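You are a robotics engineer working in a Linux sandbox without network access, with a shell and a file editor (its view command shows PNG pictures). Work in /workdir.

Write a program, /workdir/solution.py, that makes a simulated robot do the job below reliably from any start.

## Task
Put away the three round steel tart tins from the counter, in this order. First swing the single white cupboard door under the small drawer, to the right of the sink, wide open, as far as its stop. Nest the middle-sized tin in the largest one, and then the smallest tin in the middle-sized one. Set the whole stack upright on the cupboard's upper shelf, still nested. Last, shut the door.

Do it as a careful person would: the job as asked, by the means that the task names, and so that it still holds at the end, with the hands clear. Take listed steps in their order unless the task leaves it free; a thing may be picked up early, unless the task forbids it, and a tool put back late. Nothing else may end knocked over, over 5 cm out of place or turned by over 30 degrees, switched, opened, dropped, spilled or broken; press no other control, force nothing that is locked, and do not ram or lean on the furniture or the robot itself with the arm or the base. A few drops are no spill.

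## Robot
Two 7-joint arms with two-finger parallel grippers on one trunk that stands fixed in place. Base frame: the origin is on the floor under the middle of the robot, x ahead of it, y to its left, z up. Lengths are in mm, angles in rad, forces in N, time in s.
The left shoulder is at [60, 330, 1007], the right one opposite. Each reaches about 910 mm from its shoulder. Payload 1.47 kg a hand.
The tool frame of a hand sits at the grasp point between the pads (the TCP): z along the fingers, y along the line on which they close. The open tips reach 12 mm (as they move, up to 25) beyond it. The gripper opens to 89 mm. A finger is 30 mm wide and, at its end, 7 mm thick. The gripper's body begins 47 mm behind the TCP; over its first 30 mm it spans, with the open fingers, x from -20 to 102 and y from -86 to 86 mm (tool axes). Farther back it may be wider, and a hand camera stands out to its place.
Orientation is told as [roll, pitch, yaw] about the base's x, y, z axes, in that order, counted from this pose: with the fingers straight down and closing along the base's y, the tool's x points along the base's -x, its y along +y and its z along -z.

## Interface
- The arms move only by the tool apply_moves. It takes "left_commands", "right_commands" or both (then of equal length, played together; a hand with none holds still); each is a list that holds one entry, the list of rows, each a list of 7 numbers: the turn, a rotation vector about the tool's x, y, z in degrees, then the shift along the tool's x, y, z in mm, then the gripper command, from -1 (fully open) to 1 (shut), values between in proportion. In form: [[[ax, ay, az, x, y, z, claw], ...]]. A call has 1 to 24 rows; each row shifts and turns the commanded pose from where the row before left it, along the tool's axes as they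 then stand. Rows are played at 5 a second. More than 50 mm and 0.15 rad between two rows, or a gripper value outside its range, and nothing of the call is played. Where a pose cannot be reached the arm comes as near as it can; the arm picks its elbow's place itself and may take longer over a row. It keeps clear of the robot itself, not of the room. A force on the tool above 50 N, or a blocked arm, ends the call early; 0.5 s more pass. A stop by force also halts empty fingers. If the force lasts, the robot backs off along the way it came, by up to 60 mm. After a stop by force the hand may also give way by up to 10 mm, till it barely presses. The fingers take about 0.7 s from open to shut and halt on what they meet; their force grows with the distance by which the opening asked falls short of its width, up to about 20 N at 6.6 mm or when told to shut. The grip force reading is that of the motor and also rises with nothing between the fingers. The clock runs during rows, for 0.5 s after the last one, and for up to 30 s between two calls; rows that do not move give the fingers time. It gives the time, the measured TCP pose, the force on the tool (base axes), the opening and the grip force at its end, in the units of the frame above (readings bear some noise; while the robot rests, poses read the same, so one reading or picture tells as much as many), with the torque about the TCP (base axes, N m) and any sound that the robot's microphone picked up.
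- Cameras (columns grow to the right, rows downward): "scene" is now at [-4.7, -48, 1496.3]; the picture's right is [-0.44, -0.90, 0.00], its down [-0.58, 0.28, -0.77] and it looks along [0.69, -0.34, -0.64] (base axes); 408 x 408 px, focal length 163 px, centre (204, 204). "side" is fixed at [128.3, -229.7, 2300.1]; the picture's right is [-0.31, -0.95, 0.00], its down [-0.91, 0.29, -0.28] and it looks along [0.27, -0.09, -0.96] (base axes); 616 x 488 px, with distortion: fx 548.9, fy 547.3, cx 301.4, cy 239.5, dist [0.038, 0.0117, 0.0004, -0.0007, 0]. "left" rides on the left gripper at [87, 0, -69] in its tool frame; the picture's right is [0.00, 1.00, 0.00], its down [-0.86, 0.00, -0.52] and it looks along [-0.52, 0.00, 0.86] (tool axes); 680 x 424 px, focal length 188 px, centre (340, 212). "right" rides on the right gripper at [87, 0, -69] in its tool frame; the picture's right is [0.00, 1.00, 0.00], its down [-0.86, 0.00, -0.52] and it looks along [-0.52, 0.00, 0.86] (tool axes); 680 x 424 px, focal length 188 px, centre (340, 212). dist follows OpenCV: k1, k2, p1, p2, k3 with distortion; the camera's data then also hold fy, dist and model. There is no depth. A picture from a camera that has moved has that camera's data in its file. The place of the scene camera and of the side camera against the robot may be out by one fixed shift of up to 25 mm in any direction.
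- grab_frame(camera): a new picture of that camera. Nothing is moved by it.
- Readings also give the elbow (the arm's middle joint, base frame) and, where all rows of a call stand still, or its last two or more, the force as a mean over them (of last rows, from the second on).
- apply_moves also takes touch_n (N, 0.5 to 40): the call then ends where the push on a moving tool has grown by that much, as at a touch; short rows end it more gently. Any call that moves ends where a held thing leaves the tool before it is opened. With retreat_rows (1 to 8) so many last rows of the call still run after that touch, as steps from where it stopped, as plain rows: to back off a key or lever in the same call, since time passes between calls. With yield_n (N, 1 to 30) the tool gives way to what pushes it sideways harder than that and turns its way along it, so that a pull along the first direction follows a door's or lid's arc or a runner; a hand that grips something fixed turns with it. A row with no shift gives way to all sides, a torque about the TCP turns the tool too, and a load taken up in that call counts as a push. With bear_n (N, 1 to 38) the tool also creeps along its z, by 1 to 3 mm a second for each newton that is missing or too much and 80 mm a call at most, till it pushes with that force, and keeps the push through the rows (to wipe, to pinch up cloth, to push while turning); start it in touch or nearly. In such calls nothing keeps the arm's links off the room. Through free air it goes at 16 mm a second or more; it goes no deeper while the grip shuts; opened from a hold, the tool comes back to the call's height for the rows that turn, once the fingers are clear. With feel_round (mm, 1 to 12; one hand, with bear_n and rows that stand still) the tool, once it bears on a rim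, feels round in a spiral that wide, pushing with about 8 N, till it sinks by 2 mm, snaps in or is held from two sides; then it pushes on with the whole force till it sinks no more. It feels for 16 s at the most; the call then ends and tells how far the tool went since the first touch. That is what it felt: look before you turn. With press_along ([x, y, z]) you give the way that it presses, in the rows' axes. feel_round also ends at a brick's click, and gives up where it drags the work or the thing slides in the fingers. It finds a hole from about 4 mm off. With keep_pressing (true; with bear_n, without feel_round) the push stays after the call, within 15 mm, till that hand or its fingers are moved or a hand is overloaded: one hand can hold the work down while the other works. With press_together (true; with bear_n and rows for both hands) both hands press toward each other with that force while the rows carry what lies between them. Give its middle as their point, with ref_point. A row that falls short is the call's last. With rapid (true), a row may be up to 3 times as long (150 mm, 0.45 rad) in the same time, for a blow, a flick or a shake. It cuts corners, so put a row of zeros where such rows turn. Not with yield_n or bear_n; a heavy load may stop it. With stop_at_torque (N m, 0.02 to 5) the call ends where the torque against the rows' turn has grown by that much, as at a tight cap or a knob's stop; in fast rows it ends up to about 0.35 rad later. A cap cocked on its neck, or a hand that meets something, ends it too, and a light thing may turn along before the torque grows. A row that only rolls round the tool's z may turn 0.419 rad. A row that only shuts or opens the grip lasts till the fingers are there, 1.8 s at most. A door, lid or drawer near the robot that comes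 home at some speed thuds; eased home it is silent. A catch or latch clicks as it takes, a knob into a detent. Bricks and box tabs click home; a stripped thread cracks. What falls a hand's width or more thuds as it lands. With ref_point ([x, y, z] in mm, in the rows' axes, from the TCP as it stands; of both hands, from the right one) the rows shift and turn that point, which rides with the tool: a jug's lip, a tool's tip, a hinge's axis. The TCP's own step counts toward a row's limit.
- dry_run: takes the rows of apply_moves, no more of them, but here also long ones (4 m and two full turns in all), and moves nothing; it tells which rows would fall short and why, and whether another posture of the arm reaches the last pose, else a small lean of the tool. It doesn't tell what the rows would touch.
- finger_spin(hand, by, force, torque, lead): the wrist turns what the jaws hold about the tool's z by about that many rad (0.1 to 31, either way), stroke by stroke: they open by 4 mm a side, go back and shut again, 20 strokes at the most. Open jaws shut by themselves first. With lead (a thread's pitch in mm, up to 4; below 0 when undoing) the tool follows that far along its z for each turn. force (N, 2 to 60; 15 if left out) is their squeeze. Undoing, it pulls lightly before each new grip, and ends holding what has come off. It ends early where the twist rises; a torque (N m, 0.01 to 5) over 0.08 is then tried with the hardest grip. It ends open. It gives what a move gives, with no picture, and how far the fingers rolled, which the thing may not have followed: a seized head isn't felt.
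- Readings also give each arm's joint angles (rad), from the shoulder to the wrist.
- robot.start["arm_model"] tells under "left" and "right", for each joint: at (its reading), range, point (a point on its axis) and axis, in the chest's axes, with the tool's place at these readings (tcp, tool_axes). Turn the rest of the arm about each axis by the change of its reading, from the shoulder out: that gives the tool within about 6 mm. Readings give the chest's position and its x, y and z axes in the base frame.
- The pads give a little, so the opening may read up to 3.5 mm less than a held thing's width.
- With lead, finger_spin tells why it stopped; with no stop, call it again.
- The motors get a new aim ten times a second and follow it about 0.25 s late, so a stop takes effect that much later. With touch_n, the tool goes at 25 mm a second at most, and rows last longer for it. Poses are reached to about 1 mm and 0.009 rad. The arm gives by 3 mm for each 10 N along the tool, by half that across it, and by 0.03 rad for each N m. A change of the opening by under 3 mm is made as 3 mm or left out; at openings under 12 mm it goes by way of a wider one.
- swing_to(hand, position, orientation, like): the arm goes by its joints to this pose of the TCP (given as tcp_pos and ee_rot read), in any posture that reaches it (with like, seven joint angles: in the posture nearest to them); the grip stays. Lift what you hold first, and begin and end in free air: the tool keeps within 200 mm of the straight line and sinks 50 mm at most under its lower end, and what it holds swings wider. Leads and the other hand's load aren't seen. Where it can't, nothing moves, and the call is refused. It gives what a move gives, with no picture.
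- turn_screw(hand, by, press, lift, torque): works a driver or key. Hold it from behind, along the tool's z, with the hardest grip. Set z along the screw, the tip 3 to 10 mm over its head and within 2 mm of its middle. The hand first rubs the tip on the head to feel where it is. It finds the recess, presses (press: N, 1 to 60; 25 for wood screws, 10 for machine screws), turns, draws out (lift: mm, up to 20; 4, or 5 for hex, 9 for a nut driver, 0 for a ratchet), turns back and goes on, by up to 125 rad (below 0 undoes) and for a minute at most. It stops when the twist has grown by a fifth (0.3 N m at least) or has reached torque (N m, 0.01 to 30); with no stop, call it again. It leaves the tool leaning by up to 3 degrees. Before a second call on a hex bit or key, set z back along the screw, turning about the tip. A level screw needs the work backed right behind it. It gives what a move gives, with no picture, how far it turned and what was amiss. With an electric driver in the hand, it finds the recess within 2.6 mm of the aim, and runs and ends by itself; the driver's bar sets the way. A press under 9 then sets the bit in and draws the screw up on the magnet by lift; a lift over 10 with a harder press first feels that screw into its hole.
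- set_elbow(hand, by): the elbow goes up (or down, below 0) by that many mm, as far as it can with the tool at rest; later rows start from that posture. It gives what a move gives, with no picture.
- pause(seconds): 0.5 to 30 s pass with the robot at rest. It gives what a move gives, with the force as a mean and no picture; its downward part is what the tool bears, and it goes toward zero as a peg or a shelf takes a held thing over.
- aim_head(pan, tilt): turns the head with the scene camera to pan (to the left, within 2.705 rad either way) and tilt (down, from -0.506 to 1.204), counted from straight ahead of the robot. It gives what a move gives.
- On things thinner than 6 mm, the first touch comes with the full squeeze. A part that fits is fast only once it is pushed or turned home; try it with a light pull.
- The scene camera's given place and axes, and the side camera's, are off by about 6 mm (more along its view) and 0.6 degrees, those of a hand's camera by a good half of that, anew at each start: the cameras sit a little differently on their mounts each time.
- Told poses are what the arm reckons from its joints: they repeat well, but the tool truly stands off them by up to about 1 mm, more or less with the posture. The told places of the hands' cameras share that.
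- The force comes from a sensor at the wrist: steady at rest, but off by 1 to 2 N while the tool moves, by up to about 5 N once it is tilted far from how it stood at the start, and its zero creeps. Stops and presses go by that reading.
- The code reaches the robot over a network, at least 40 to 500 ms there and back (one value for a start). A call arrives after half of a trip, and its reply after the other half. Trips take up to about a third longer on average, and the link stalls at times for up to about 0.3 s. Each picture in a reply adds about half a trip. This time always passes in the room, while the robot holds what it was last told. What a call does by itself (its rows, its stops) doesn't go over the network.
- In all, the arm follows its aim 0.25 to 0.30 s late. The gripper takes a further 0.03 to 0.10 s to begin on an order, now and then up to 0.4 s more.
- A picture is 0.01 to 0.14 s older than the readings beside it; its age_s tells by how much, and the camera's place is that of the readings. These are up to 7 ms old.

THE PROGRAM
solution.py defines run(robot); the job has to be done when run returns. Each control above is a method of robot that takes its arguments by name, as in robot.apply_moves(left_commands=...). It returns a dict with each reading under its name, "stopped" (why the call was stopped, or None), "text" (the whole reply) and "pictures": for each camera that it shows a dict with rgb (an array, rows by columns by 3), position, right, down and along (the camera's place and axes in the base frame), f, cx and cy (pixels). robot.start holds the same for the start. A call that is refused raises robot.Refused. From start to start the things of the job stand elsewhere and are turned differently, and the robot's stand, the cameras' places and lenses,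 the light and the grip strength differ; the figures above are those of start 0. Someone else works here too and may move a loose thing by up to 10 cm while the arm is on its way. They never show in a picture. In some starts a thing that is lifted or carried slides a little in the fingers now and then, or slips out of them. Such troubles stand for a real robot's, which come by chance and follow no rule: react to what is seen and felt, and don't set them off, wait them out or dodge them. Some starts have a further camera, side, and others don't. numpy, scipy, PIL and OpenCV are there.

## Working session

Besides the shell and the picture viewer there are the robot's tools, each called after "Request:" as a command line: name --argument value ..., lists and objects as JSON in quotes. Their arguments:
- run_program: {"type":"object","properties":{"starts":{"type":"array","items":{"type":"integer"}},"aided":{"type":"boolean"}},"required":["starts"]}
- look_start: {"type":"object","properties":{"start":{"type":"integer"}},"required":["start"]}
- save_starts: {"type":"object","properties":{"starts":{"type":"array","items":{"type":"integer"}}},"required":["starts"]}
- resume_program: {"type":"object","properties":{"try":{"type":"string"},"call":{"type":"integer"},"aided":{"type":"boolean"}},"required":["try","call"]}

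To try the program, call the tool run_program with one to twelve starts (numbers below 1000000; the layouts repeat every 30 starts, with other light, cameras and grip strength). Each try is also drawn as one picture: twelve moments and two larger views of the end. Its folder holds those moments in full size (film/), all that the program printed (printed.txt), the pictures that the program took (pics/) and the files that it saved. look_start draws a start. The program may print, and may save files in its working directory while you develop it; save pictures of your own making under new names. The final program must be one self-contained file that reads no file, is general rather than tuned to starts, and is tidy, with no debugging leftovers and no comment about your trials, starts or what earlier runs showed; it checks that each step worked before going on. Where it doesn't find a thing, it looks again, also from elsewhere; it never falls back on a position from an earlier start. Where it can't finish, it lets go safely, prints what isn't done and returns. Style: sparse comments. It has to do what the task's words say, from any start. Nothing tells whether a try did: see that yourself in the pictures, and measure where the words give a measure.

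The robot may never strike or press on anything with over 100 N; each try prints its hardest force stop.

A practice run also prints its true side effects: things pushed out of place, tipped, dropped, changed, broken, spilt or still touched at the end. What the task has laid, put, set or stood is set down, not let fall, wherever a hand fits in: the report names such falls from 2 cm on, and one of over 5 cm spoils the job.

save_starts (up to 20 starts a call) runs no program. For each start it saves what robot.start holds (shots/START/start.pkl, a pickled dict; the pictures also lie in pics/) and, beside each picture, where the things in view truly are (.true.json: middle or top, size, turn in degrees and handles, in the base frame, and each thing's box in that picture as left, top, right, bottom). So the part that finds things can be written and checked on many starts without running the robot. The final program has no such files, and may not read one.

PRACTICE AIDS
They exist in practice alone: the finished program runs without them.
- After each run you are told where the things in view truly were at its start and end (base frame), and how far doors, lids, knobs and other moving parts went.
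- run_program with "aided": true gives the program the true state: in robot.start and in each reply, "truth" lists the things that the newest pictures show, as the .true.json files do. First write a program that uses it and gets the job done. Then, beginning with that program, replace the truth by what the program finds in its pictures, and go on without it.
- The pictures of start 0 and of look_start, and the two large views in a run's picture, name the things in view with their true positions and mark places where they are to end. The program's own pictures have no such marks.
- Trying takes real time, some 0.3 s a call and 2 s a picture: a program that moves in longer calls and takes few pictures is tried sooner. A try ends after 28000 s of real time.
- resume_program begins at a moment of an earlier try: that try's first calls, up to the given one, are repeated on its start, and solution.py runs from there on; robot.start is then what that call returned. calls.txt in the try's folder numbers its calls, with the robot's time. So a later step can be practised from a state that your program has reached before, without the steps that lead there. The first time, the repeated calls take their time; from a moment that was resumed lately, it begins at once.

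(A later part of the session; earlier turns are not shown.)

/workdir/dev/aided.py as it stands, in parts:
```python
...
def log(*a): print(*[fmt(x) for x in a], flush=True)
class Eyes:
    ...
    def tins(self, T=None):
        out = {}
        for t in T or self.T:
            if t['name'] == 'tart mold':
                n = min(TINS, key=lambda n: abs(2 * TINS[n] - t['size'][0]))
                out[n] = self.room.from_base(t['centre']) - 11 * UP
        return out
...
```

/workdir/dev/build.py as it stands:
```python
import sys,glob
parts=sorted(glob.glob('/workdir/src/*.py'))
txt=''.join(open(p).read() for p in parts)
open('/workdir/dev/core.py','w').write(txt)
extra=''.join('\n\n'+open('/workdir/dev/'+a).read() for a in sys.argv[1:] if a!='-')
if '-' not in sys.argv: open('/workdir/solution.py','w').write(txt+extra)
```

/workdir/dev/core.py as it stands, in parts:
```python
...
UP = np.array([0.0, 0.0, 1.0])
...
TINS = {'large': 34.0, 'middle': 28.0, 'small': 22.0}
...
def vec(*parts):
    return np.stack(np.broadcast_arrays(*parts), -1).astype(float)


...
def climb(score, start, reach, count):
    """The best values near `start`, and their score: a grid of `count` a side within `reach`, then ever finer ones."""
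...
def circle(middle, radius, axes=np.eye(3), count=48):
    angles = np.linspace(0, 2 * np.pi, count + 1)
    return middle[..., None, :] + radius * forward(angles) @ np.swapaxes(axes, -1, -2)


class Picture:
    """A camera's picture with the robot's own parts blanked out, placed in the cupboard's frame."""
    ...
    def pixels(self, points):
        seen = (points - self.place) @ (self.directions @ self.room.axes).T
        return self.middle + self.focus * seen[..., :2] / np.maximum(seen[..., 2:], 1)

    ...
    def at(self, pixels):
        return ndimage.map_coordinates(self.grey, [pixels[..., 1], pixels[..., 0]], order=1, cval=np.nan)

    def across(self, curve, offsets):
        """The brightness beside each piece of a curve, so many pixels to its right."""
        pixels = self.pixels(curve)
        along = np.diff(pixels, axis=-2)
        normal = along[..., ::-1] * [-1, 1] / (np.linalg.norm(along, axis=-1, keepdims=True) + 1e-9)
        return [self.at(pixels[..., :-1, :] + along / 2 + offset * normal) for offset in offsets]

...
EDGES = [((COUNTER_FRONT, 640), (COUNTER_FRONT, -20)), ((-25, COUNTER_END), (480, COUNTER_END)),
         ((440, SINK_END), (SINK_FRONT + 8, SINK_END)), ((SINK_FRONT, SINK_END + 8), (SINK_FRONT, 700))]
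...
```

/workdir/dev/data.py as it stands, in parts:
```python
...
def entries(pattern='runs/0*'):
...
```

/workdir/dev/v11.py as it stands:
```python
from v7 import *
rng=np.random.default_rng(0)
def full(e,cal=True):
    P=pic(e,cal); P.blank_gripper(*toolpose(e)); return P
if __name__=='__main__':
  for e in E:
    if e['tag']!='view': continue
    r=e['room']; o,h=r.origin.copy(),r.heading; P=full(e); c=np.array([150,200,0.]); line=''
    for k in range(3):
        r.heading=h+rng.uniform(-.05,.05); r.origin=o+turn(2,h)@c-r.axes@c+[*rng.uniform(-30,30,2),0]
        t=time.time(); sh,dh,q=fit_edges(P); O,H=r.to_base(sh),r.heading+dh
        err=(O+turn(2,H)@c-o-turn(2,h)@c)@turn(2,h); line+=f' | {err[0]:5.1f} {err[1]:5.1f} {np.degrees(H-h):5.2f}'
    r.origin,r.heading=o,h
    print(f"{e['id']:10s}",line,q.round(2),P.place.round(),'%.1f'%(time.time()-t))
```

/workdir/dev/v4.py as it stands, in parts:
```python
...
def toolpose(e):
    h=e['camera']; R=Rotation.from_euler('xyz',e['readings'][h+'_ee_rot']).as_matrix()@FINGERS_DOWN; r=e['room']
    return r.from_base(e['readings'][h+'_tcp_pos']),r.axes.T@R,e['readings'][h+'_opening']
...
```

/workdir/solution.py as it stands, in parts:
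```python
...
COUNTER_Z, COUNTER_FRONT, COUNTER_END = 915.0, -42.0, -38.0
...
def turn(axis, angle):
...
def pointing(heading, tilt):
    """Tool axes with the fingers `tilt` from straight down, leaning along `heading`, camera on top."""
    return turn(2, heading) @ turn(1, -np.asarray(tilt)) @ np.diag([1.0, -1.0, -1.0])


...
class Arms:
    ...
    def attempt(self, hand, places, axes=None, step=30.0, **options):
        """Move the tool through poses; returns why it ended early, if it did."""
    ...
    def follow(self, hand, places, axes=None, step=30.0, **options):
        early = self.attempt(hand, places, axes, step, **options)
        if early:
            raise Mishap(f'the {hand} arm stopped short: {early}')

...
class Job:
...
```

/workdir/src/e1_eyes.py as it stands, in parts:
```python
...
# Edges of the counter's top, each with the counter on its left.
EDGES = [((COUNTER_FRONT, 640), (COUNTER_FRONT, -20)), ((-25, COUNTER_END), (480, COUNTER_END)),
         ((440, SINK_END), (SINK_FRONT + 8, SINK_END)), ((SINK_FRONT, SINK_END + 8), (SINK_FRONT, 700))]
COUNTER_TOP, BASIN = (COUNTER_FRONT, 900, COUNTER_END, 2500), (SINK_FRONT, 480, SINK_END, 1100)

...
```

View /workdir/view/m.png

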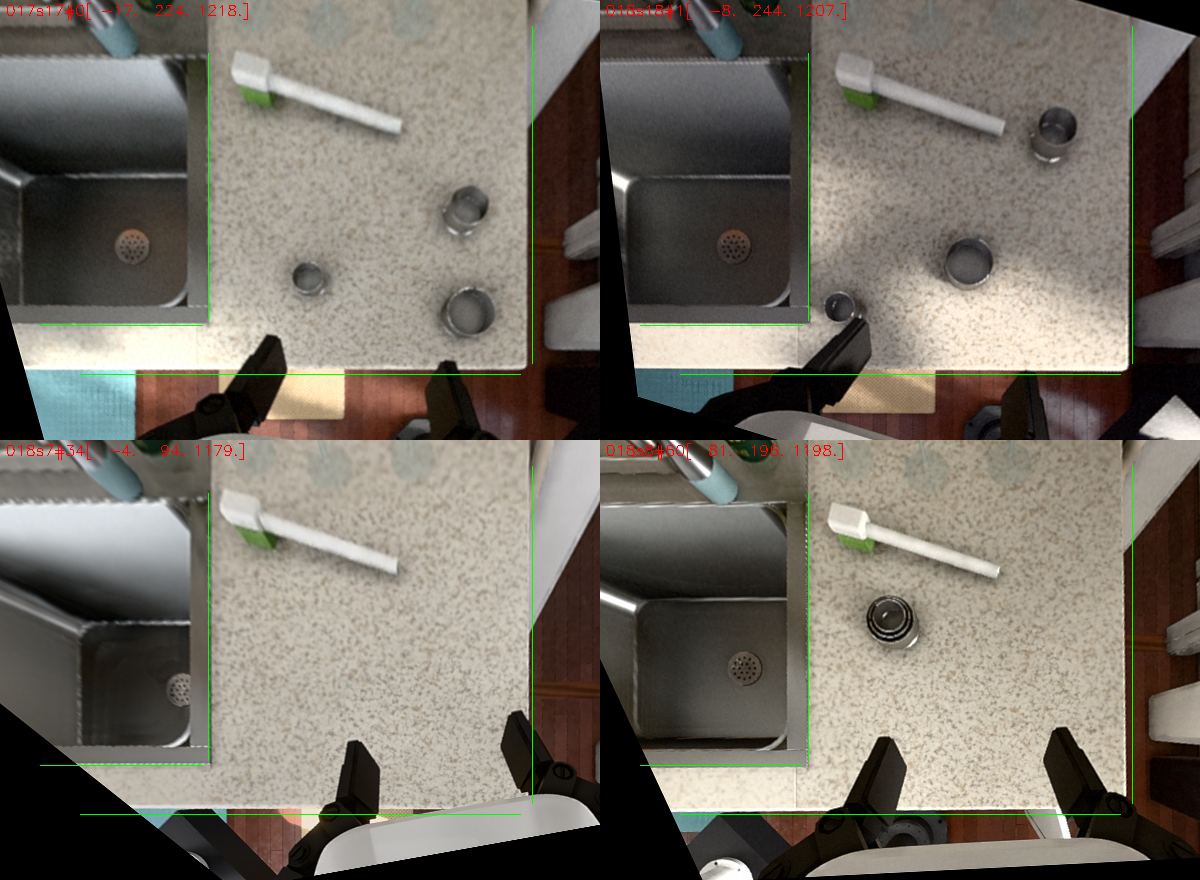

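```bash
cd /workdir && export OMP_NUM_THREADS=1 && python3 - <<'EOF'
import re
p='src/e1_eyes.py'; s=open(p).read()
old=s[s.index("EDGES = ["):s.index("COUNTER_TOP, BASIN")]
s=s.replace(old,"EDGES = [((-34, 640), (-34, -20)), ((-25, -31), (480, -31)), ((440, 447), (42, 447)), ((34.5, 455), (34.5, 700))]\n")
open(p,'w').write(s)
EOF
./py dev/build.py - && ./py dev/v11.py
```

```text
017s17#0    |   0.4   1.2  0.00 |   0.4   1.3 -0.01 |   0.4   1.3 -0.01 [0.58 0.83 0.88 0.91] [ -17.  224. 1218.] 0.6
017s17#1    |   0.1   1.4 -0.06 |   0.3   1.3 -0.06 |   0.2   1.4 -0.05 [0.56 0.82 0.87 0.9 ] [ -17.  224. 1214.] 0.6
017s19#0    |  -1.7  -1.1  1.34 |  -1.3  -1.4  1.43 |  -1.2  -1.4  1.44 [0.61 0.6  0.75 0.  ] [  74.  248. 1220.] 0.7
017s19#1    |  -0.2  -1.5  1.14 |  -0.2  -1.5  1.13 |  -0.3  -1.6  1.15 [0.62 0.68 0.74 0.  ] [  78.  246. 1222.] 0.6
017s2#0     |   1.2   1.5  0.21 |   1.2   1.5  0.23 |   1.2   1.4  0.23 [0.78 0.61 0.62 0.74] [  45.  154. 1222.] 0.6
017s2#1     |   1.7   0.5  0.14 |   1.7   0.5  0.14 |   1.7   0.5  0.14 [0.75 0.63 0.57 0.75] [  46.  154. 1212.] 0.7
017s27#0    |  -0.1  -1.7 -0.07 |  -0.1  -1.8 -0.06 |  -0.0  -1.8 -0.05 [0.56 0.77 0.68 0.66] [  78.  209. 1227.] 0.6
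017s27#1    |   0.5  -1.9  0.03 |   0.5  -1.9  0.03 |   0.4  -1.9  0.02 [0.5  0.79 0.73 0.67] [  74.  211. 1223.] 0.5
018s1#0     |  -0.5   0.7  0.23 |  -0.4   0.7  0.23 |   0.5   0.3 -0.20 [0.18 0.67 0.64 0.  ] [  73.  246. 1230.] 0.6
018s1#1     |   1.0   0.1 -0.15 |   1.0   0.1 -0.15 |   0.9   0.2 -0.16 [0.17 0.62 0.63 0.  ] [  72.  245. 1210.] 0.5
018s13#0    |   1.5   1.2 -0.13 |   1.5   1.2 -0.12 |   1.5   1.2 -0.12 [0.77 0.73 0.53 0.9 ] [  76.  152. 1206.] 0.5
018s13#1    |   1.6   1.2 -0.13 |   1.6   1.2 -0.14 |   1.6   1.2 -0.13 [0.73 0.69 0.57 0.88] [  76.  153. 1219.] 0.3
018s13#9    |   0.3   1.0 -0.07 |   0.3   1.0 -0.07 |   0.3   1.1 -0.08 [0.38 0.65 0.72 0.  ] [  79.  247. 1222.] 0.3
018s18#0    |  -1.5  -2.1 -0.39 |  -1.6  -2.2 -0.39 |  -1.5  -2.1 -0.40 [0.47 0.7  0.93 0.99] [ -14.  245. 1224.] 0.4
018s18#1    |   0.3  -2.0 -0.24 |  -0.7  -2.1 -0.32 |  -0.7  -2.1 -0.33 [0.44 0.71 0.93 0.99] [  -8.  244. 1207.] 0.4
018s24#0    |  -0.8  -3.1 -0.58 |  -0.8  -2.9 -0.59 |  -0.8  -3.2 -0.59 [0.54 0.78 0.99 0.87] [ -16.  243. 1226.] 0.5
018s24#1    |  -1.3  -3.0 -0.73 |  -1.4  -3.0 -0.73 |  -1.4  -3.0 -0.72 [0.57 0.79 0.99 0.87] [  -9.  238. 1226.] 0.4
018s24#12   |   0.8   1.0 -0.26 |   0.8   1.1 -0.26 |   0.8   1.1 -0.26 [0.9  0.57 0.6  0.94] [  79.  148. 1202.] 0.3
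018s24#17   |   1.1   1.0 -0.25 |   1.2   1.0 -0.25 |   1.1   1.0 -0.26 [0.88 0.58 0.78 0.93] [  78.  167. 1208.] 0.4
018s27#0    |  -0.2  -0.9 -0.07 |  -0.2  -0.9 -0.08 |  -0.2  -0.9 -0.08 [0.54 0.77 0.78 0.88] [  78.  210. 1227.] 0.4
018s27#1    |  -0.4  -1.5 -0.02 |  -0.4  -1.5 -0.01 |  -0.4  -1.5 -0.02 [0.58 0.77 0.75 0.89] [  78.  211. 1223.] 0.4
018s3#0     |   0.3  -0.4  0.05 |   0.2  -0.2  0.03 |   0.3  -0.3  0.04 [0.9  0.53 0.54 0.73] [  69.  151. 1223.] 0.3
018s3#1     |   0.6  -0.5 -0.00 |   0.6  -0.5 -0.01 |   0.6  -0.5 -0.00 [0.9  0.54 0.53 0.73] [  69.  151. 1221.] 0.3
018s7#0     |  -0.6   2.4  0.27 |  -0.7   2.3  0.26 |  -0.7   2.4  0.25 [0.57 0.59 0.82 0.73] [   1.  155. 1224.] 0.3
018s7#1     |  -0.4   2.0  0.41 |  -0.4   2.0  0.42 |  -0.4   2.0  0.42 [0.57 0.6  0.75 0.71] [  11.  160. 1210.] 0.3
018s7#25    |   3.9  -2.1  0.16 |   3.8  -2.1  0.15 |   3.9  -2.2  0.17 [0.32 0.44 0.79 0.54] [  73.  174. 1195.] 0.3
018s7#26    |  31.8  -1.4  0.24 |  26.5  -1.3  0.16 |  90.5  -1.1  0.24 [0.01 0.   0.7  0.41] [ 206.  267. 1090.] 0.3
018s7#33    |   3.3  -2.4  0.12 |   3.3  -2.4  0.13 |   3.3  -2.4  0.12 [0.32 0.35 0.82 0.75] [  35.  152. 1195.] 0.3
018s7#34    |   2.8  -3.8  0.26 |   3.3  -4.1  0.35 |   2.8  -3.8  0.25 [0.31 0.42 0.85 0.65] [  -4.   94. 1179.] 0.3
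018s7#35    |   1.9  -0.4  0.17 |   1.9  -0.3  0.17 |   1.9  -0.3  0.16 [0.44 0.75 0.75 0.4 ] [  42.  337. 1177.] 0.3
018s7#36    |  29.6  -1.1  0.00 |  81.3  -1.6  0.15 |  80.6  -1.3  0.11 [0.02 0.77 0.84 0.03] [  62.  256. 1252.] 0.4
018s8#0     |  -1.1  -0.8 -0.17 |  -1.1  -0.7 -0.16 |  -1.0  -0.7 -0.17 [0.81 0.7  0.81 0.92] [ -11.  164. 1216.] 0.3
018s8#1     |  -0.4  -1.1 -0.08 |  -0.4  -1.0 -0.07 |  -0.4  -1.1 -0.07 [0.77 0.72 0.79 0.91] [  -8.  166. 1210.] 0.4
018s8#9     |   0.4   2.8  0.26 |   0.4   2.8  0.28 |   0.4   2.8  0.27 [0.7  0.62 0.62 0.  ] [  77.  244. 1206.] 0.4
018s8#30    |   1.0   1.7  0.76 |   1.0   1.7  0.77 |  -0.6   1.7  0.51 [0.26 0.59 0.85 0.73] [  75.  191. 1196.] 0.4
018s8#31    |  61.0   0.1  0.31 |  21.8  -0.2  0.35 |  21.8  -0.2  0.34 [0.   0.   0.68 0.32] [ 194.  292. 1094.] 0.3
018s8#36    |  -0.6   1.4  0.53 |  -0.6   1.4  0.53 |  -0.6   1.4  0.53 [0.58 0.66 0.87 0.84] [  80.  192. 1209.] 0.4
018s8#37    |  -4.1  -0.5  0.23 |  21.1  -0.4  0.24 |  21.1  -0.5  0.23 [0.   0.   0.67 0.32] [ 194.  289. 1086.] 0.4
018s8#44    |  -1.5   1.4  0.41 |  -1.4   1.4  0.42 |  -1.5   1.5  0.39 [0.17 0.61 0.85 0.76] [  80.  193. 1208.] 0.3
018s8#45    |  19.9  32.4  0.01 |  21.7  -0.6  0.31 |  21.7  -0.5  0.30 [0.   0.   0.66 0.34] [ 195.  291. 1093.] 0.3
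018s8#52    |   0.3   1.5  0.63 |   0.4   1.5  0.62 |   0.4   1.5  0.62 [0.46 0.64 0.86 0.72] [  80.  193. 1202.] 0.3
018s8#53    |  21.7  -0.8  0.33 |  -3.3  -0.8  0.31 |  -3.2  -0.9  0.33 [0.   0.   0.65 0.29] [ 188.  287. 1094.] 0.3
018s8#60    |  -0.7   1.5  0.55 |  -0.7   1.5  0.56 |  -0.6   1.5  0.56 [0.55 0.71 0.85 0.77] [  81.  196. 1198.] 0.3
018s8#61    |  19.3  32.4 -0.10 |  -4.3  -0.6  0.15 |  20.5  -0.5  0.12 [0.   0.   0.48 0.29] [ 190.  290. 1082.] 0.3
019s0#0     |   1.1   0.3 -0.03 |   1.3   0.5 -0.10 |   1.1   0.2 -0.03 [0.39 0.7  0.73 0.  ] [  65.  250. 1226.] 0.3
019s0#1     |   1.2   0.5 -0.11 |   1.2   0.5 -0.12 |   1.2   0.5 -0.11 [0.4 0.7 0.7 0. ] [  65.  250. 1226.] 0.3
019s1#0     |   1.1   0.4  0.12 |   0.5   0.2  0.26 |   1.1  -0.4 -0.12 [0.2  0.65 0.66 0.  ] [  73.  245. 1229.] 0.3
019s1#1     |   2.0  -0.3 -0.10 |   1.9  -0.3 -0.11 |   2.0  -0.3 -0.10 [0.2  0.62 0.63 0.  ] [  74.  245. 1210.] 0.3
019s11#0    |  -2.0  -2.0 -0.24 |  -2.1  -2.1 -0.26 |  -2.1  -2.0 -0.25 [0.71 0.59 0.9  0.9 ] [ -15.  152. 1213.] 0.3
019s11#1    |  -1.9  -2.0 -0.19 |  -2.0  -2.0 -0.19 |  -1.9  -2.0 -0.20 [0.74 0.62 0.89 0.9 ] [ -15.  152. 1215.] 0.3
019s11#19   |  -0.5  -1.5 -0.38 |  -0.6  -1.5 -0.40 |  -0.6  -1.5 -0.38 [0.36 0.8  0.61 0.  ] [  81.  247. 1201.] 0.3
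019s11#20   |   1.3  -2.5 -0.05 |   1.3  -2.4 -0.10 |   1.3  -2.3 -0.10 [0.33 0.03 0.63 0.  ] [ 118.  311. 1094.] 0.3
019s22#0    |   1.3  -1.9  0.09 |   1.3  -1.9  0.08 |   1.3  -1.9  0.09 [0.83 0.54 0.68 0.82] [  42.  149. 1225.] 0.4
019s22#1    |   1.4  -1.9  0.07 |   1.3  -1.8  0.07 |   1.3  -1.8  0.07 [0.74 0.58 0.62 0.8 ] [  47.  154. 1218.] 0.3
019s27#0    |   0.0  -1.6  0.05 |   0.1  -1.7  0.06 |   0.1  -1.7  0.07 [0.54 0.79 0.71 0.64] [  77.  210. 1227.] 0.3
019s27#1    |   0.1  -2.0  0.03 |   0.1  -2.0  0.04 |   0.2  -2.0  0.05 [0.45 0.77 0.74 0.66] [  75.  211. 1217.] 0.3
019s7#0     |  -0.2   2.2  0.32 |  -0.3   2.2  0.32 |  -0.3   2.2  0.32 [0.59 0.57 0.82 0.81] [   1.  154. 1225.] 0.3
019s7#1     |  -0.5   2.7  0.25 |  -0.5   2.7  0.26 |  -0.4   2.7  0.27 [0.63 0.58 0.78 0.8 ] [   7.  157. 1214.] 0.3
```

```bash
cd /workdir && export OMP_NUM_THREADS=1
cat > dev/v13.py <<'EOF'
from v11 import *
from scipy import signal
def ring_maps(P, z, middle, reach, radii):
    xs, ys = (np.arange(m - r - 40, m + r + 40, 1.0) for m, r in zip(middle, reach))
    top = P.at(P.pixels(vec(xs[:, None], ys, z))).astype(np.float32)
    gx, gy = np.gradient(top)
    slope = np.nan_to_num(gx + 1j * gy)
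    field = slope ** 2 / (np.abs(slope) ** 2 + 0.06 ** 2)
    d = np.arange(-40, 41.0); d = d[:, None] + 1j * d
    out=[]
    for radius in radii:
        weight = np.exp(-(np.abs(d) - radius) ** 2 / (2 * 1.5 ** 2))
        out.append(signal.fftconvolve(field, weight / weight.sum() * np.exp(-2j * np.angle(d)), 'valid').real)
    return xs[40:-40], ys[40:-40], out
def ridge(P, middles, radius, axes=np.eye(3)):
    width = max(1.3, 1.2 * P.focus[0] / np.linalg.norm(np.mean(middles,0) - P.place))
    a, b, c = P.across(circle(middles, radius - 0.95, axes), (-width, 0, width))
    v = np.tanh(3 * (b - (a + c) / 2))
    return np.nansum(v, -1) / np.maximum((~np.isnan(v)).sum(-1), 0.7 * v.shape[-1])
if __name__=='__main__':
  rows=[]
  for e in E[::2]:
    if e['tag'] not in ('view','look'): continue
    P=full(e); t=time.time()
    xs,ys,rim=ring_maps(P,937,(180,230),(240,290),[r-1 for r in TINS.values()])
    _,_,flo=ring_maps(P,917,(180,230),(240,290),[r-2 for r in TINS.values()])
    for k,n in enumerate(TINS):
        f=e['tins'].get(n)
        stacked=f is not None and sum(np.linalg.norm(f[:2]-g[:2])<50 for g in e['tins'].values())>1
        res=[]
        for M in (rim[k],flo[k],rim[k]+flo[k]):
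            G=vec(xs[:,None],ys)
            near=np.linalg.norm(G-f[:2],axis=-1) if f is not None else np.full(M.shape,999.)
            res+= [M[near<5].max(initial=-1), M[near>10].max()]
        M=rim[k]+flo[k]; far=np.where(near>10,M,-9); i,j=np.unravel_index(far.argmax(),M.shape)
        u,sf=climb(lambda u:ridge(P,u,TINS[n]),[xs[i],ys[j],937],[3,3,2],5)
        st=-1
        if f is not None: u,st=climb(lambda u:ridge(P,u,TINS[n]),f+22*UP,[3,3,2],5)
        anystack=any(np.linalg.norm(a[:2]-b[:2])<50 for a in e['tins'].values() for b in e['tins'].values() if a is not b)
        rows.append((e['id'],e['tag'],n,stacked,anystack,*res,st,sf, -1 if f is None else np.linalg.norm(f-P.place)))
  pickle.dump(rows,open('dev/rows.pkl','wb'))
  print(time.time()-t)
EOF
./py dev/v13.py && cat > dev/v14.py <<'EOF'
import pickle,numpy as np
rows=pickle.load(open('dev/rows.pkl','rb'))
for tag in ('view','look'):
  for n in ('large','middle','small'):
    A=np.array([r[5:] for r in rows if r[1]==tag and r[2]==n and not r[4] and r[-1]>0])
    print(tag,n,len(A)); print('  rimT rimF floT floF sumT sumF ridgeT ridgeF dist')
    for q in (0,10,50,90,100): print('  ',q,np.percentile(A,q,axis=0).round(2))
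for r in rows:
    if not r[4] and r[-1]>0 and (r[9]<r[10]+0.05 or r[11]<0.3): print(r[:3],np.round(r[5:],2))
EOF
./py dev/v14.py
```

```text
0.48737287521362305
view large 21
  rimT rimF floT floF sumT sumF ridgeT ridgeF dist
   0 [4.1000e-01 2.1000e-01 2.1000e-01 3.3000e-01 6.6000e-01 4.0000e-01
 2.6000e-01 3.0000e-02 3.0748e+02]
   10 [4.3000e-01 2.5000e-01 2.4000e-01 3.4000e-01 6.8000e-01 4.6000e-01
 3.5000e-01 9.0000e-02 3.1286e+02]
   50 [5.00e-01 3.00e-01 3.00e-01 3.90e-01 7.60e-01 5.40e-01 4.40e-01 1.50e-01
 3.48e+02]
   90 [5.4000e-01 3.4000e-01 4.0000e-01 4.5000e-01 9.1000e-01 6.6000e-01
 6.7000e-01 2.6000e-01 3.9763e+02]
   100 [5.7000e-01 3.5000e-01 4.6000e-01 5.5000e-01 9.3000e-01 6.9000e-01
 9.0000e-01 2.8000e-01 4.1228e+02]
view middle 21
  rimT rimF floT floF sumT sumF ridgeT ridgeF dist
   0 [2.6000e-01 2.9000e-01 1.2000e-01 2.7000e-01 4.1000e-01 4.4000e-01
 2.7000e-01 7.0000e-02 2.9663e+02]
   10 [4.1000e-01 3.1000e-01 1.9000e-01 3.2000e-01 5.7000e-01 4.5000e-01
 3.3000e-01 8.0000e-02 3.0365e+02]
   50 [5.2000e-01 3.4000e-01 2.9000e-01 3.8000e-01 7.7000e-01 5.8000e-01
 5.0000e-01 1.3000e-01 3.4867e+02]
   90 [5.6000e-01 4.0000e-01 4.6000e-01 4.9000e-01 9.7000e-01 6.3000e-01
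 7.6000e-01 2.7000e-01 4.0179e+02]
   100 [6.2000e-01 4.3000e-01 5.4000e-01 6.0000e-01 1.1500e+00 7.3000e-01
 8.5000e-01 3.8000e-01 4.7231e+02]
view small 21
  rimT rimF floT floF sumT sumF ridgeT ridgeF dist
   0 [9.0000e-02 2.9000e-01 1.3000e-01 2.5000e-01 1.9000e-01 4.5000e-01
 1.3000e-01 3.0000e-02 3.0091e+02]
   10 [4.2000e-01 3.1000e-01 1.6000e-01 3.2000e-01 6.4000e-01 4.8000e-01
 3.0000e-01 4.0000e-02 3.1631e+02]
   50 [5.3000e-01 3.5000e-01 3.1000e-01 4.1000e-01 8.1000e-01 5.8000e-01
 5.1000e-01 1.3000e-01 3.3544e+02]
   90 [5.9000e-01 4.2000e-01 4.3000e-01 5.6000e-01 9.0000e-01 6.6000e-01
 6.9000e-01 1.7000e-01 3.9243e+02]
   100 [6.1000e-01 4.7000e-01 5.6000e-01 6.3000e-01 1.0000e+00 6.9000e-01
 7.8000e-01 2.3000e-01 4.0116e+02]
look large 31
  rimT rimF floT floF sumT sumF ridgeT ridgeF dist
   0 [-0.0000e+00  2.3000e-01 -0.0000e+00  4.0000e-01 -0.0000e+00  5.4000e-01
  0.0000e+00  9.0000e-02  1.7459e+02]
   10 [-0.0000e+00  2.4000e-01  0.0000e+00  4.5000e-01  0.0000e+00  6.2000e-01
  0.0000e+00  1.4000e-01  2.3386e+02]
   50 [0.0000e+00 2.6000e-01 0.0000e+00 5.2000e-01 0.0000e+00 6.9000e-01
 0.0000e+00 1.8000e-01 2.7838e+02]
   90 [2.1000e-01 3.0000e-01 2.0000e-01 6.2000e-01 3.2000e-01 8.1000e-01
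 2.5000e-01 2.2000e-01 4.0183e+02]
   100 [5.5000e-01 3.2000e-01 5.4000e-01 6.4000e-01 1.0800e+00 8.5000e-01
 6.5000e-01 2.5000e-01 4.1081e+02]
look middle 31
  rimT rimF floT floF sumT sumF ridgeT ridgeF dist
   0 [5.2000e-01 2.0000e-01 4.2000e-01 2.7000e-01 1.0300e+00 4.7000e-01
 5.4000e-01 3.0000e-02 1.3634e+02]
   10 [5.6000e-01 2.8000e-01 5.0000e-01 3.1000e-01 1.0700e+00 5.1000e-01
 5.8000e-01 6.0000e-02 1.4014e+02]
   50 [6.2000e-01 3.4000e-01 5.5000e-01 3.4000e-01 1.1400e+00 5.7000e-01
 7.7000e-01 9.0000e-02 1.7326e+02]
   90 [6.6000e-01 3.9000e-01 5.9000e-01 4.0000e-01 1.2300e+00 7.0000e-01
 9.3000e-01 1.2000e-01 2.0265e+02]
   100 [  0.67   0.58   0.62   0.47   1.25   0.84   0.97   0.23 204.75]
look small 31
  rimT rimF floT floF sumT sumF ridgeT ridgeF dist
   0 [-0.0000e+00  3.5000e-01 -0.0000e+00  3.1000e-01 -0.0000e+00  5.8000e-01
  0.0000e+00  1.0000e-01  1.4276e+02]
   10 [0.0000e+00 5.1000e-01 0.0000e+00 3.4000e-01 0.0000e+00 7.7000e-01
 0.0000e+00 1.3000e-01 2.0099e+02]
   50 [1.0000e-02 5.9000e-01 6.0000e-02 4.2000e-01 9.0000e-02 9.0000e-01
 1.0000e-02 1.8000e-01 2.6039e+02]
   90 [5.5000e-01 6.3000e-01 3.2000e-01 4.9000e-01 8.6000e-01 9.8000e-01
 6.0000e-01 2.2000e-01 3.9153e+02]
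   100 [6.4000e-01 6.6000e-01 6.0000e-01 5.1000e-01 1.1300e+00 1.0400e+00
 7.6000e-01 2.5000e-01 4.4423e+02]
('017s17#0', 'view', 'middle') [4.3000e-01 3.2000e-01 1.4000e-01 3.8000e-01 5.7000e-01 5.6000e-01
 2.7000e-01 7.0000e-02 4.0179e+02]
('017s17#0', 'view', 'small') [4.5000e-01 3.1000e-01 2.3000e-01 4.6000e-01 6.6000e-01 4.8000e-01
 2.9000e-01 3.0000e-02 3.3109e+02]
('017s17#6', 'look', 'large') [ 0.0000e+00  2.6000e-01 -0.0000e+00  5.4000e-01  0.0000e+00  7.2000e-01
  0.0000e+00  1.8000e-01  2.4989e+02]
('017s17#6', 'look', 'small') [6.1000e-01 6.5000e-01 3.1000e-01 4.9000e-01 9.1000e-01 1.0100e+00
 7.6000e-01 1.8000e-01 3.0027e+02]
('017s19#1', 'view', 'large') [5.1000e-01 3.5000e-01 2.7000e-01 4.6000e-01 7.3000e-01 6.9000e-01
 3.3000e-01 1.3000e-01 3.8016e+02]
('017s19#1', 'view', 'middle') [5.0000e-01 3.5000e-01 1.2000e-01 6.0000e-01 6.0000e-01 6.2000e-01
 3.5000e-01 9.0000e-02 3.9627e+02]
('017s19#5', 'look', 'large') [0.0000e+00 2.7000e-01 0.0000e+00 4.0000e-01 0.0000e+00 5.4000e-01
 0.0000e+00 9.0000e-02 2.8131e+02]
('017s19#5', 'look', 'small') [0.0000e+00 3.5000e-01 0.0000e+00 3.4000e-01 0.0000e+00 5.8000e-01
 0.0000e+00 1.3000e-01 3.1988e+02]
('017s19#7', 'look', 'large') [-0.00e+00  2.50e-01  0.00e+00  6.10e-01  0.00e+00  7.60e-01  0.00e+00
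  1.80e-01  2.42e+02]
('017s19#7', 'look', 'small') [0.0000e+00 4.3000e-01 0.0000e+00 3.5000e-01 0.0000e+00 5.9000e-01
 0.0000e+00 1.9000e-01 2.8576e+02]
('017s2#6', 'look', 'large') [-0.0000e+00  2.4000e-01  0.0000e+00  4.8000e-01  0.0000e+00  6.8000e-01
  0.0000e+00  1.5000e-01  2.4894e+02]
('017s2#6', 'look', 'small') [4.0000e-02 6.3000e-01 6.0000e-02 4.4000e-01 9.0000e-02 9.5000e-01
 9.0000e-02 1.1000e-01 2.1461e+02]
('018s13#5', 'look', 'large') [1.7000e-01 3.2000e-01 1.3000e-01 4.7000e-01 2.7000e-01 6.8000e-01
 1.8000e-01 1.4000e-01 2.4443e+02]
('018s13#5', 'look', 'small') [1.2000e-01 5.9000e-01 1.5000e-01 3.8000e-01 2.7000e-01 9.2000e-01
 1.5000e-01 1.4000e-01 2.5329e+02]
('018s13#7', 'look', 'large') [2.1000e-01 3.0000e-01 1.2000e-01 6.2000e-01 3.2000e-01 8.3000e-01
 2.5000e-01 1.7000e-01 1.9834e+02]
('018s13#7', 'look', 'small') [0.0000e+00 6.1000e-01 0.0000e+00 4.4000e-01 0.0000e+00 9.3000e-01
 0.0000e+00 1.9000e-01 2.0902e+02]
('018s13#11', 'look', 'large') [-0.000e+00  3.000e-01  7.000e-02  5.200e-01  7.000e-02  7.100e-01
  0.000e+00  1.300e-01  2.261e+02]
('018s13#11', 'look', 'small') [ 0.0000e+00  5.9000e-01 -0.0000e+00  4.1000e-01  0.0000e+00  9.1000e-01
  0.0000e+00  1.7000e-01  2.3103e+02]
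('018s18#0', 'view', 'small') [4.2000e-01 3.2000e-01 2.7000e-01 4.8000e-01 5.5000e-01 5.2000e-01
 5.0000e-01 5.0000e-02 3.4917e+02]
('018s18#6', 'look', 'large') [3.4000e-01 2.6000e-01 3.0000e-01 5.5000e-01 6.0000e-01 7.0000e-01
 4.8000e-01 2.1000e-01 2.9417e+02]
('018s18#6', 'look', 'small') [-0.0000e+00  6.6000e-01  0.0000e+00  4.9000e-01 -0.0000e+00  1.0400e+00
  0.0000e+00  2.0000e-01  4.3516e+02]
('018s24#1', 'view', 'middle') [4.1000e-01 4.0000e-01 2.1000e-01 4.2000e-01 5.7000e-01 6.3000e-01
 3.1000e-01 1.2000e-01 3.7343e+02]
('018s24#5', 'look', 'large') [1.1000e-01 2.7000e-01 2.0000e-01 4.7000e-01 2.7000e-01 6.4000e-01
 1.9000e-01 2.3000e-01 2.5934e+02]
('018s24#5', 'look', 'small') [5.3000e-01 5.8000e-01 3.2000e-01 4.5000e-01 8.3000e-01 8.9000e-01
 6.0000e-01 1.7000e-01 2.5167e+02]
('018s24#7', 'look', 'large') [0.0000e+00 2.7000e-01 6.0000e-02 4.5000e-01 6.0000e-02 6.5000e-01
 0.0000e+00 1.9000e-01 2.6711e+02]
('018s24#7', 'look', 'small') [2.9000e-01 5.9000e-01 1.7000e-01 4.5000e-01 4.1000e-01 9.0000e-01
 5.6000e-01 2.0000e-01 2.2557e+02]
('018s24#9', 'look', 'large') [0.0000e+00 2.9000e-01 0.0000e+00 5.2000e-01 0.0000e+00 7.7000e-01
 0.0000e+00 1.8000e-01 2.5544e+02]
('018s24#9', 'look', 'small') [1.6000e-01 6.3000e-01 1.2000e-01 5.0000e-01 2.6000e-01 9.7000e-01
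 3.0000e-01 2.4000e-01 1.9211e+02]
('018s24#13', 'look', 'large') [0.0000e+00 2.5000e-01 3.0000e-02 4.5000e-01 3.0000e-02 6.7000e-01
 0.0000e+00 2.0000e-01 2.7903e+02]
('018s24#13', 'look', 'small') [2.5000e-01 6.0000e-01 2.3000e-01 4.8000e-01 4.0000e-01 9.3000e-01
 4.9000e-01 2.2000e-01 2.2638e+02]
('018s24#15', 'look', 'large') [0.0000e+00 2.3000e-01 0.0000e+00 5.7000e-01 0.0000e+00 7.8000e-01
 0.0000e+00 2.5000e-01 2.4136e+02]
('018s24#15', 'look', 'small') [3.0000e-02 5.9000e-01 8.0000e-02 5.1000e-01 1.0000e-01 9.1000e-01
 1.5000e-01 2.2000e-01 1.7822e+02]
('018s24#19', 'look', 'large') [0.00e+00 2.40e-01 0.00e+00 5.50e-01 0.00e+00 7.70e-01 0.00e+00 1.80e-01
 2.61e+02]
('018s24#19', 'look', 'small') [1.600e-01 6.200e-01 1.600e-01 5.000e-01 2.700e-01 9.400e-01 3.900e-01
 1.800e-01 2.018e+02]
('018s27#5', 'look', 'large') [0.0000e+00 2.6000e-01 0.0000e+00 4.5000e-01 0.0000e+00 6.3000e-01
 0.0000e+00 1.5000e-01 3.8655e+02]
('018s27#7', 'look', 'large') [0.0000e+00 2.7000e-01 0.0000e+00 6.0000e-01 0.0000e+00 7.9000e-01
 0.0000e+00 1.9000e-01 3.6039e+02]
('018s27#7', 'look', 'small') [2.10e-01 5.60e-01 2.80e-01 4.20e-01 4.50e-01 8.70e-01 3.70e-01 2.10e-01
 2.67e+02]
('018s3#1', 'view', 'large') [5.000e-01 3.500e-01 2.500e-01 4.500e-01 7.200e-01 5.400e-01 2.600e-01
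 1.300e-01 3.808e+02]
('018s3#5', 'look', 'large') [0.0000e+00 2.6000e-01 0.0000e+00 4.1000e-01 0.0000e+00 5.7000e-01
 0.0000e+00 1.7000e-01 4.0456e+02]
('018s3#5', 'look', 'small') [1.0000e-02 5.1000e-01 0.0000e+00 3.2000e-01 1.0000e-02 7.6000e-01
 1.0000e-02 1.6000e-01 2.8118e+02]
('018s3#7', 'look', 'large') [0.0000e+00 2.7000e-01 0.0000e+00 5.8000e-01 0.0000e+00 6.8000e-01
 0.0000e+00 1.8000e-01 3.7861e+02]
('018s3#7', 'look', 'small') [2.4000e-01 6.1000e-01 8.0000e-02 4.2000e-01 2.8000e-01 9.2000e-01
 4.0000e-01 1.5000e-01 2.4217e+02]
('018s7#0', 'view', 'middle') [2.8000e-01 3.4000e-01 2.7000e-01 2.7000e-01 4.4000e-01 4.4000e-01
 5.0000e-01 1.1000e-01 3.4016e+02]
('018s7#6', 'look', 'large') [0.0000e+00 2.6000e-01 0.0000e+00 4.6000e-01 0.0000e+00 6.2000e-01
 0.0000e+00 1.3000e-01 4.0183e+02]
('018s7#6', 'look', 'small') [0.0000e+00 6.0000e-01 0.0000e+00 4.2000e-01 0.0000e+00 9.0000e-01
 0.0000e+00 1.1000e-01 4.4423e+02]
('018s8#1', 'view', 'small') [5.8000e-01 4.6000e-01 1.6000e-01 5.8000e-01 6.7000e-01 6.2000e-01
 5.5000e-01 1.3000e-01 3.9243e+02]
('018s8#5', 'look', 'large') [0.0000e+00 2.7000e-01 0.0000e+00 4.6000e-01 0.0000e+00 6.8000e-01
 0.0000e+00 1.6000e-01 3.0155e+02]
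('018s8#5', 'look', 'small') [0.0000e+00 5.8000e-01 0.0000e+00 3.9000e-01 0.0000e+00 8.8000e-01
 0.0000e+00 1.5000e-01 3.0017e+02]
('018s8#7', 'look', 'large') [ 0.0000e+00  2.6000e-01  0.0000e+00  6.2000e-01 -0.0000e+00  8.1000e-01
  0.0000e+00  2.2000e-01  2.6764e+02]
('018s8#7', 'look', 'small') [0.0000e+00 5.8000e-01 0.0000e+00 4.7000e-01 0.0000e+00 9.0000e-01
 0.0000e+00 2.0000e-01 2.6577e+02]
('018s8#9', 'view', 'small') [9.00e-02 3.60e-01 1.30e-01 2.90e-01 1.90e-01 5.80e-01 1.30e-01 1.30e-01
 3.32e+02]
('018s8#11', 'look', 'small') [4.2000e-01 6.3000e-01 3.7000e-01 4.3000e-01 7.6000e-01 9.8000e-01
 6.0000e-01 2.0000e-01 2.0845e+02]
('019s0#5', 'look', 'large') [ 0.0000e+00  2.4000e-01 -0.0000e+00  4.5000e-01 -0.0000e+00  6.2000e-01
  0.0000e+00  1.8000e-01  4.1081e+02]
('019s0#5', 'look', 'small') [0.0000e+00 5.3000e-01 0.0000e+00 3.5000e-01 0.0000e+00 8.2000e-01
 0.0000e+00 1.8000e-01 3.9153e+02]
('019s0#7', 'look', 'large') [0.0000e+00 2.3000e-01 0.0000e+00 5.6000e-01 0.0000e+00 7.4000e-01
 0.0000e+00 2.0000e-01 3.8427e+02]
('019s0#7', 'look', 'small') [0.0000e+00 5.6000e-01 0.0000e+00 4.0000e-01 0.0000e+00 8.4000e-01
 0.0000e+00 2.5000e-01 3.6311e+02]
('019s1#6', 'look', 'small') [0.0000e+00 5.8000e-01 1.0000e-02 3.8000e-01 1.0000e-02 8.6000e-01
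 0.0000e+00 1.8000e-01 2.6039e+02]
('019s11#5', 'look', 'large') [-0.0000e+00  2.8000e-01  0.0000e+00  4.6000e-01  0.0000e+00  6.9000e-01
  0.0000e+00  1.5000e-01  2.7838e+02]
('019s11#5', 'look', 'small') [0.000e+00 5.500e-01 0.000e+00 3.100e-01 0.000e+00 8.600e-01 0.000e+00
 1.000e-01 2.849e+02]
('019s11#7', 'look', 'large') [0.0000e+00 2.6000e-01 0.0000e+00 6.4000e-01 0.0000e+00 8.5000e-01
 0.0000e+00 1.8000e-01 2.4077e+02]
('019s11#7', 'look', 'small') [0.0000e+00 5.5000e-01 0.0000e+00 3.6000e-01 0.0000e+00 8.4000e-01
 0.0000e+00 1.6000e-01 2.4742e+02]
('019s22#0', 'view', 'small') [5.4000e-01 3.5000e-01 2.1000e-01 6.3000e-01 6.8000e-01 6.6000e-01
 4.5000e-01 1.0000e-01 4.0116e+02]
('019s22#6', 'look', 'large') [1.0000e-01 2.7000e-01 3.0000e-02 4.5000e-01 9.0000e-02 6.2000e-01
 1.9000e-01 1.4000e-01 3.2931e+02]
('019s22#8', 'look', 'large') [4.0000e-02 2.7000e-01 7.0000e-02 6.2000e-01 1.0000e-01 8.1000e-01
 7.0000e-02 2.0000e-01 2.9884e+02]
('019s27#6', 'look', 'large') [-0.0000e+00  2.6000e-01  0.0000e+00  5.3000e-01 -0.0000e+00  7.3000e-01
  0.0000e+00  1.7000e-01  3.6578e+02]
('019s27#6', 'look', 'small') [0.0000e+00 5.5000e-01 1.2000e-01 3.4000e-01 1.2000e-01 8.6000e-01
 0.0000e+00 1.8000e-01 2.7214e+02]
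('019s7#0', 'view', 'middle') [2.6000e-01 3.7000e-01 2.2000e-01 2.9000e-01 4.1000e-01 4.5000e-01
 4.6000e-01 1.7000e-01 3.4082e+02]
('019s7#6', 'look', 'large') [0.000e+00 2.500e-01 0.000e+00 4.400e-01 0.000e+00 5.700e-01 0.000e+00
 1.700e-01 4.019e+02]
('019s7#6', 'look', 'small') [0.0000e+00 5.9000e-01 0.0000e+00 4.2000e-01 0.0000e+00 8.7000e-01
 0.0000e+00 1.3000e-01 4.4401e+02]
```

```bash
cd /workdir && export OMP_NUM_THREADS=1 && cat > dev/v15.py <<'EOF'
from v13 import *
np.set_printoptions(suppress=True,linewidth=160)
def dark(P,m,R):
    a=P.at(P.pixels(circle(m-10*UP,0.55*R))); b=P.at(P.pixels(circle(m-16*UP,R+16)))
    return np.nanmean(np.tanh(3*(b-a))) if (~np.isnan(b-a)).any() else 0
if __name__=='__main__':
  rows=[]
  for e in E:
    if e['tag'] not in ('view','look'): continue
    if any(np.linalg.norm(a[:2]-b[:2])<50 for a in e['tins'].values() for b in e['tins'].values() if a is not b): continue
    P=full(e); p=toolpose(e)[0]
    xs,ys,rim=ring_maps(P,937,(180,230),(240,290),[r-1 for r in TINS.values()])
    for M,n in zip(rim,TINS):
        I,J=np.nonzero((M==ndimage.maximum_filter(M,15))&(M>0.15)); o=np.argsort(-M[I,J])[:6]
        for i,j in zip(I[o],J[o]):
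            u,s=climb(lambda u:ridge(P,u,TINS[n]),[xs[i],ys[j],937],[2,2,2],5)
            d={m:np.linalg.norm(f[:2]-u[:2]) for m,f in e['tins'].items()}
            kind='true' if d.get(n,99)<7 else 'overlap' if any(v<TINS[m]+TINS[n]-3 for m,v in d.items()) else 'false'
            rows.append((e['id'],e['tag'],n,kind,M[i,j],s,dark(P,u,TINS[n]),np.linalg.norm(u[:2]-p[:2]),*u[:2]))
  pickle.dump(rows,open('dev/rows.pkl','wb'))
  for tag in ('view','look'):
    for kind in ('true','overlap','false'):
        A=np.array([r[4:7] for r in rows if r[1]==tag and r[3]==kind]); A=np.c_[A,A[:,0]+A[:,1]]
        print(tag,kind,len(A),*[np.percentile(A,q,axis=0).round(2) for q in (0,5,50,95,100)])
  for r in sorted([r for r in rows if r[3]=='false'],key=lambda r:-r[4]-r[5])[:10]: print(r[:4],np.round(r[4:],2))
  for r in sorted([r for r in rows if r[3]=='true' and (r[1]=='view' or r[7]<40)],key=lambda r:r[4]+r[5])[:10]: print(r[:4],np.round(r[4:],2))
EOF
./py dev/v15.py
```

```text
view true 118 [0.25 0.2  0.12 0.68] [0.41 0.3  0.42 0.72] [0.51 0.5  0.87 1.01] [0.59 0.8  0.97 1.35] [0.64 0.9  1.   1.54]
view overlap 294 [ 0.18  0.03 -0.76  0.26] [ 0.21  0.06 -0.1   0.33] [0.28 0.13 0.5  0.41] [0.38 0.24 0.94 0.56] [0.47 0.29 0.97 0.7 ]
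view false 308 [ 0.17  0.03 -0.82  0.26] [ 0.19  0.06 -0.61  0.3 ] [0.25 0.14 0.19 0.39] [0.35 0.25 0.76 0.58] [0.46 0.53 0.9  0.93]
look true 96 [0.15 0.21 0.   0.38] [0.21 0.38 0.36 0.58] [0.6  0.71 0.87 1.32] [0.66 0.95 0.98 1.55] [0.69 0.97 0.99 1.6 ]
look overlap 364 [ 0.15  0.04 -0.56  0.22] [0.17 0.07 0.   0.26] [0.24 0.16 0.72 0.42] [0.61 0.23 0.98 0.79] [0.66 0.43 1.   0.99]
look false 585 [ 0.15  0.02 -0.82  0.2 ] [ 0.15  0.05 -0.56  0.22] [0.19 0.11 0.24 0.3 ] [0.27 0.22 0.73 0.45] [0.35 0.33 0.95 0.59]
('019s11#0', 'view', 'small', 'false') [  0.43   0.5   -0.07 383.08 132.66 497.26]
('018s24#12', 'view', 'small', 'false') [  0.39   0.53   0.11 379.82 174.04 491.87]
('019s11#1', 'view', 'small', 'false') [  0.41   0.46   0.09 391.3  138.33 504.13]
('018s24#17', 'view', 'small', 'false') [  0.35   0.49   0.22 373.91 177.73 510.13]
('018s8#1', 'view', 'small', 'false') [  0.46   0.38   0.18 384.29 142.28 510.13]
('019s7#0', 'view', 'small', 'false') [  0.38   0.41   0.22 405.03 148.36 517.83]
('019s7#1', 'view', 'small', 'false') [  0.38   0.39   0.12 396.93 148.57 514.13]
('018s7#1', 'view', 'small', 'false') [  0.4    0.36   0.16 390.52 148.47 512.13]
('018s7#0', 'view', 'small', 'false') [  0.36   0.39   0.05 402.1  147.32 515.63]
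('018s8#0', 'view', 'small', 'false') [  0.39   0.34   0.06 382.39 138.34 506.26]
('019s7#1', 'view', 'middle', 'true') [  0.25   0.43   1.   136.51  45.94  22.49]
('017s17#1', 'view', 'small', 'true') [  0.42   0.27   0.87 142.48  95.06 293.45]
('017s19#0', 'view', 'small', 'true') [  0.49   0.2    0.87  87.97  32.1  182.15]
('017s17#0', 'view', 'middle', 'true') [  0.43   0.27   0.86 270.65 193.53  71.23]
('017s17#1', 'view', 'middle', 'true') [  0.44   0.27   0.87 270.84 193.53  71.04]
('019s7#0', 'view', 'middle', 'true') [  0.26   0.46   0.68 136.05  45.79  22.69]
('018s24#1', 'view', 'middle', 'true') [  0.41   0.31   0.89 215.55 158.38 119.38]
('017s2#0', 'view', 'small', 'true') [  0.42   0.31   0.86 112.   128.04 123.59]
('018s13#9', 'view', 'small', 'true') [  0.43   0.31   0.89  99.22  95.44 356.1 ]
('017s17#0', 'view', 'small', 'true') [  0.45   0.3    0.9  142.21  94.77 293.27]
```

```bash
cd /workdir && export OMP_NUM_THREADS=1 && cat > dev/v16.py <<'EOF'
from v15 import *
import collections
A=entries()
off=[]
for e in A:
    t=e['tins']
    if len(t)==3 and e['tag']=='stack':
        for o,i in (('large','middle'),('middle','small')):
            if np.linalg.norm(t[i][:2]-t[o][:2])<50: off.append((e['id'],i,np.linalg.norm(t[i][:2]-t[o][:2]).round(1),(t[i][2]-t[o][2]).round(1),e['tilts'][i]))
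good=np.array([o[2:4] for o in off if o[3]<6]); print(len(good),good.max(0),good.mean(0))
print([o for o in off if o[3]>=6])
def crop(e,h=60):
    P=Picture(e['pic'],e['room']); c=e['tins']['large']+11*UP; px=P.pixels(c); r=int(188*h/np.linalg.norm(c-P.place)*1.1)
    M=np.array([[r/100,0,px[0]-r],[0,r/100,px[1]-r]])
    im=cv2.warpAffine(bgr(e['pic']['rgb']),M,(200,200),flags=cv2.INTER_CUBIC|cv2.WARP_INVERSE_MAP)
    cv2.putText(im,e['id']+' '+e['tag'],(2,12),0,.42,(0,0,255),1); return im
ids={e['id']:e for e in A}
sel=[e for e in A if e['tag']=='shelf'][-6:]+[e for e in A if e['tag']=='stack'][-6:]+[ids[o[0]] for o in off if o[3]>=6][:6]+[e for e in A if e['tag']=='lifted'][-3:]+[e for e in A if e['tag']=='arrived'][-3:]
ims=[crop(e) for e in sel if 'large' in e['tins']]
while len(ims)%6: ims.append(ims[0]*0)
cv2.imwrite('view/m.png',np.vstack([np.hstack(ims[i:i+6]) for i in range(0,len(ims),6)]))
EOF
./py dev/v16.py
```

```text
48 [2. 4.] [0.84 4.  ]
[]
```

View /workdir/view/m.png

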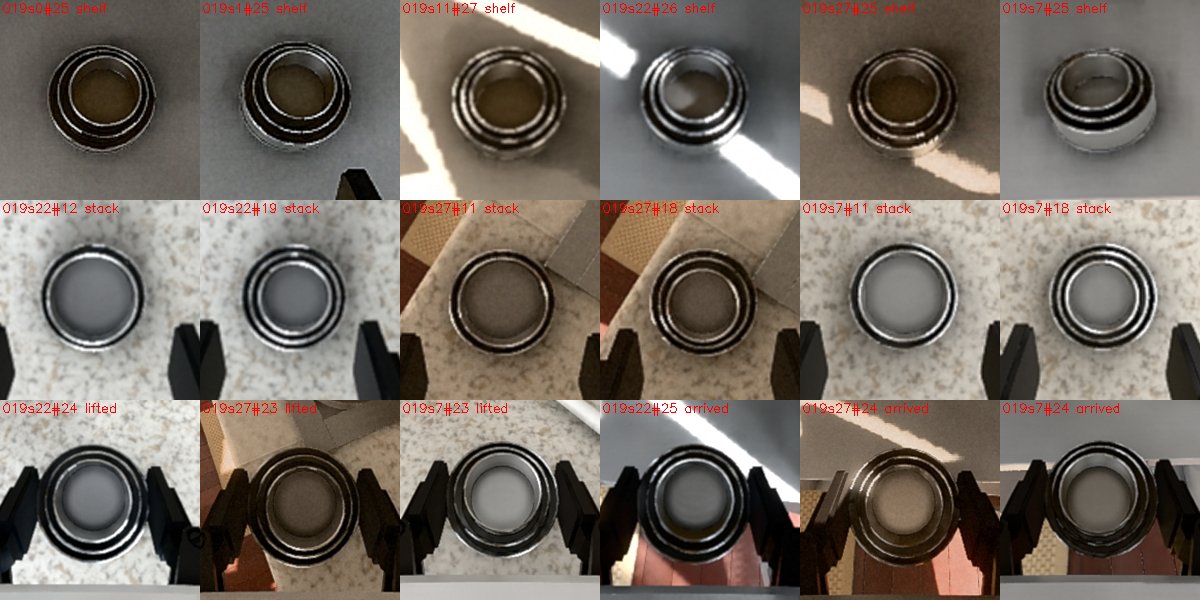

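```bash
cd /workdir && cat > dev/jam.py <<'EOF'
JAMS = {'middle': [(7, 0), (-14, 3), (3, 24), (0, -5)], 'small': [(6, 2), (-12, 0), (0, 20), (-4, -3)]}
_enter = Job.enter
def bad_enter(self, name, rim, heading, tilt, offset, axis):
    if not JAMS[name]:
        return _enter(self, name, rim, heading, tilt, offset, axis)
    d = JAMS[name].pop(0)
    log('JAM', name, d)
    arms, hand = self.arms, self.hand
    R = pointing(heading, tilt)
    P = rim + turn(2, heading) @ [*d, 0] - R @ offset
    arms.follow(hand, P + 12 * UP, R, step=15)
    arms.attempt(hand, P - 3 * UP, R, step=2, touch_n=1.5)
Job.enter = bad_enter
Job.shelve = lambda self: None
Job.open_door = lambda self: None
Job.shut_door = lambda self: None
def _stack(self, T, near):
    t = self.tins(T)
    out = {n: f for n, f in t.items() if 'large' in t and np.linalg.norm(f - t['large']) < 50}
    for n, f in out.items():
        if f[2] - COUNTER_Z > {'large': 99, 'middle': 6, 'small': 10}[n]: f[2] = max(f[2], {'middle': 930, 'small': 934}[n])
    return out
Eyes.find_stack = _stack
def _tins(self, T, known=None):
    out = {n: f for n, f in self.tins(T).items() if abs(f[2] - COUNTER_Z) < 2 or (known and n in known)}
    for n, f in out.items():
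        if f[2] - COUNTER_Z > 3 and n != 'large': f[2] = max(f[2], {'middle': 930, 'small': 934}[n])
    return out
Eyes.find_tins = _tins
EOF
./py dev/build.py aided.py jam.py && wc -l solution.py
```

```text
1287 solution.py
```

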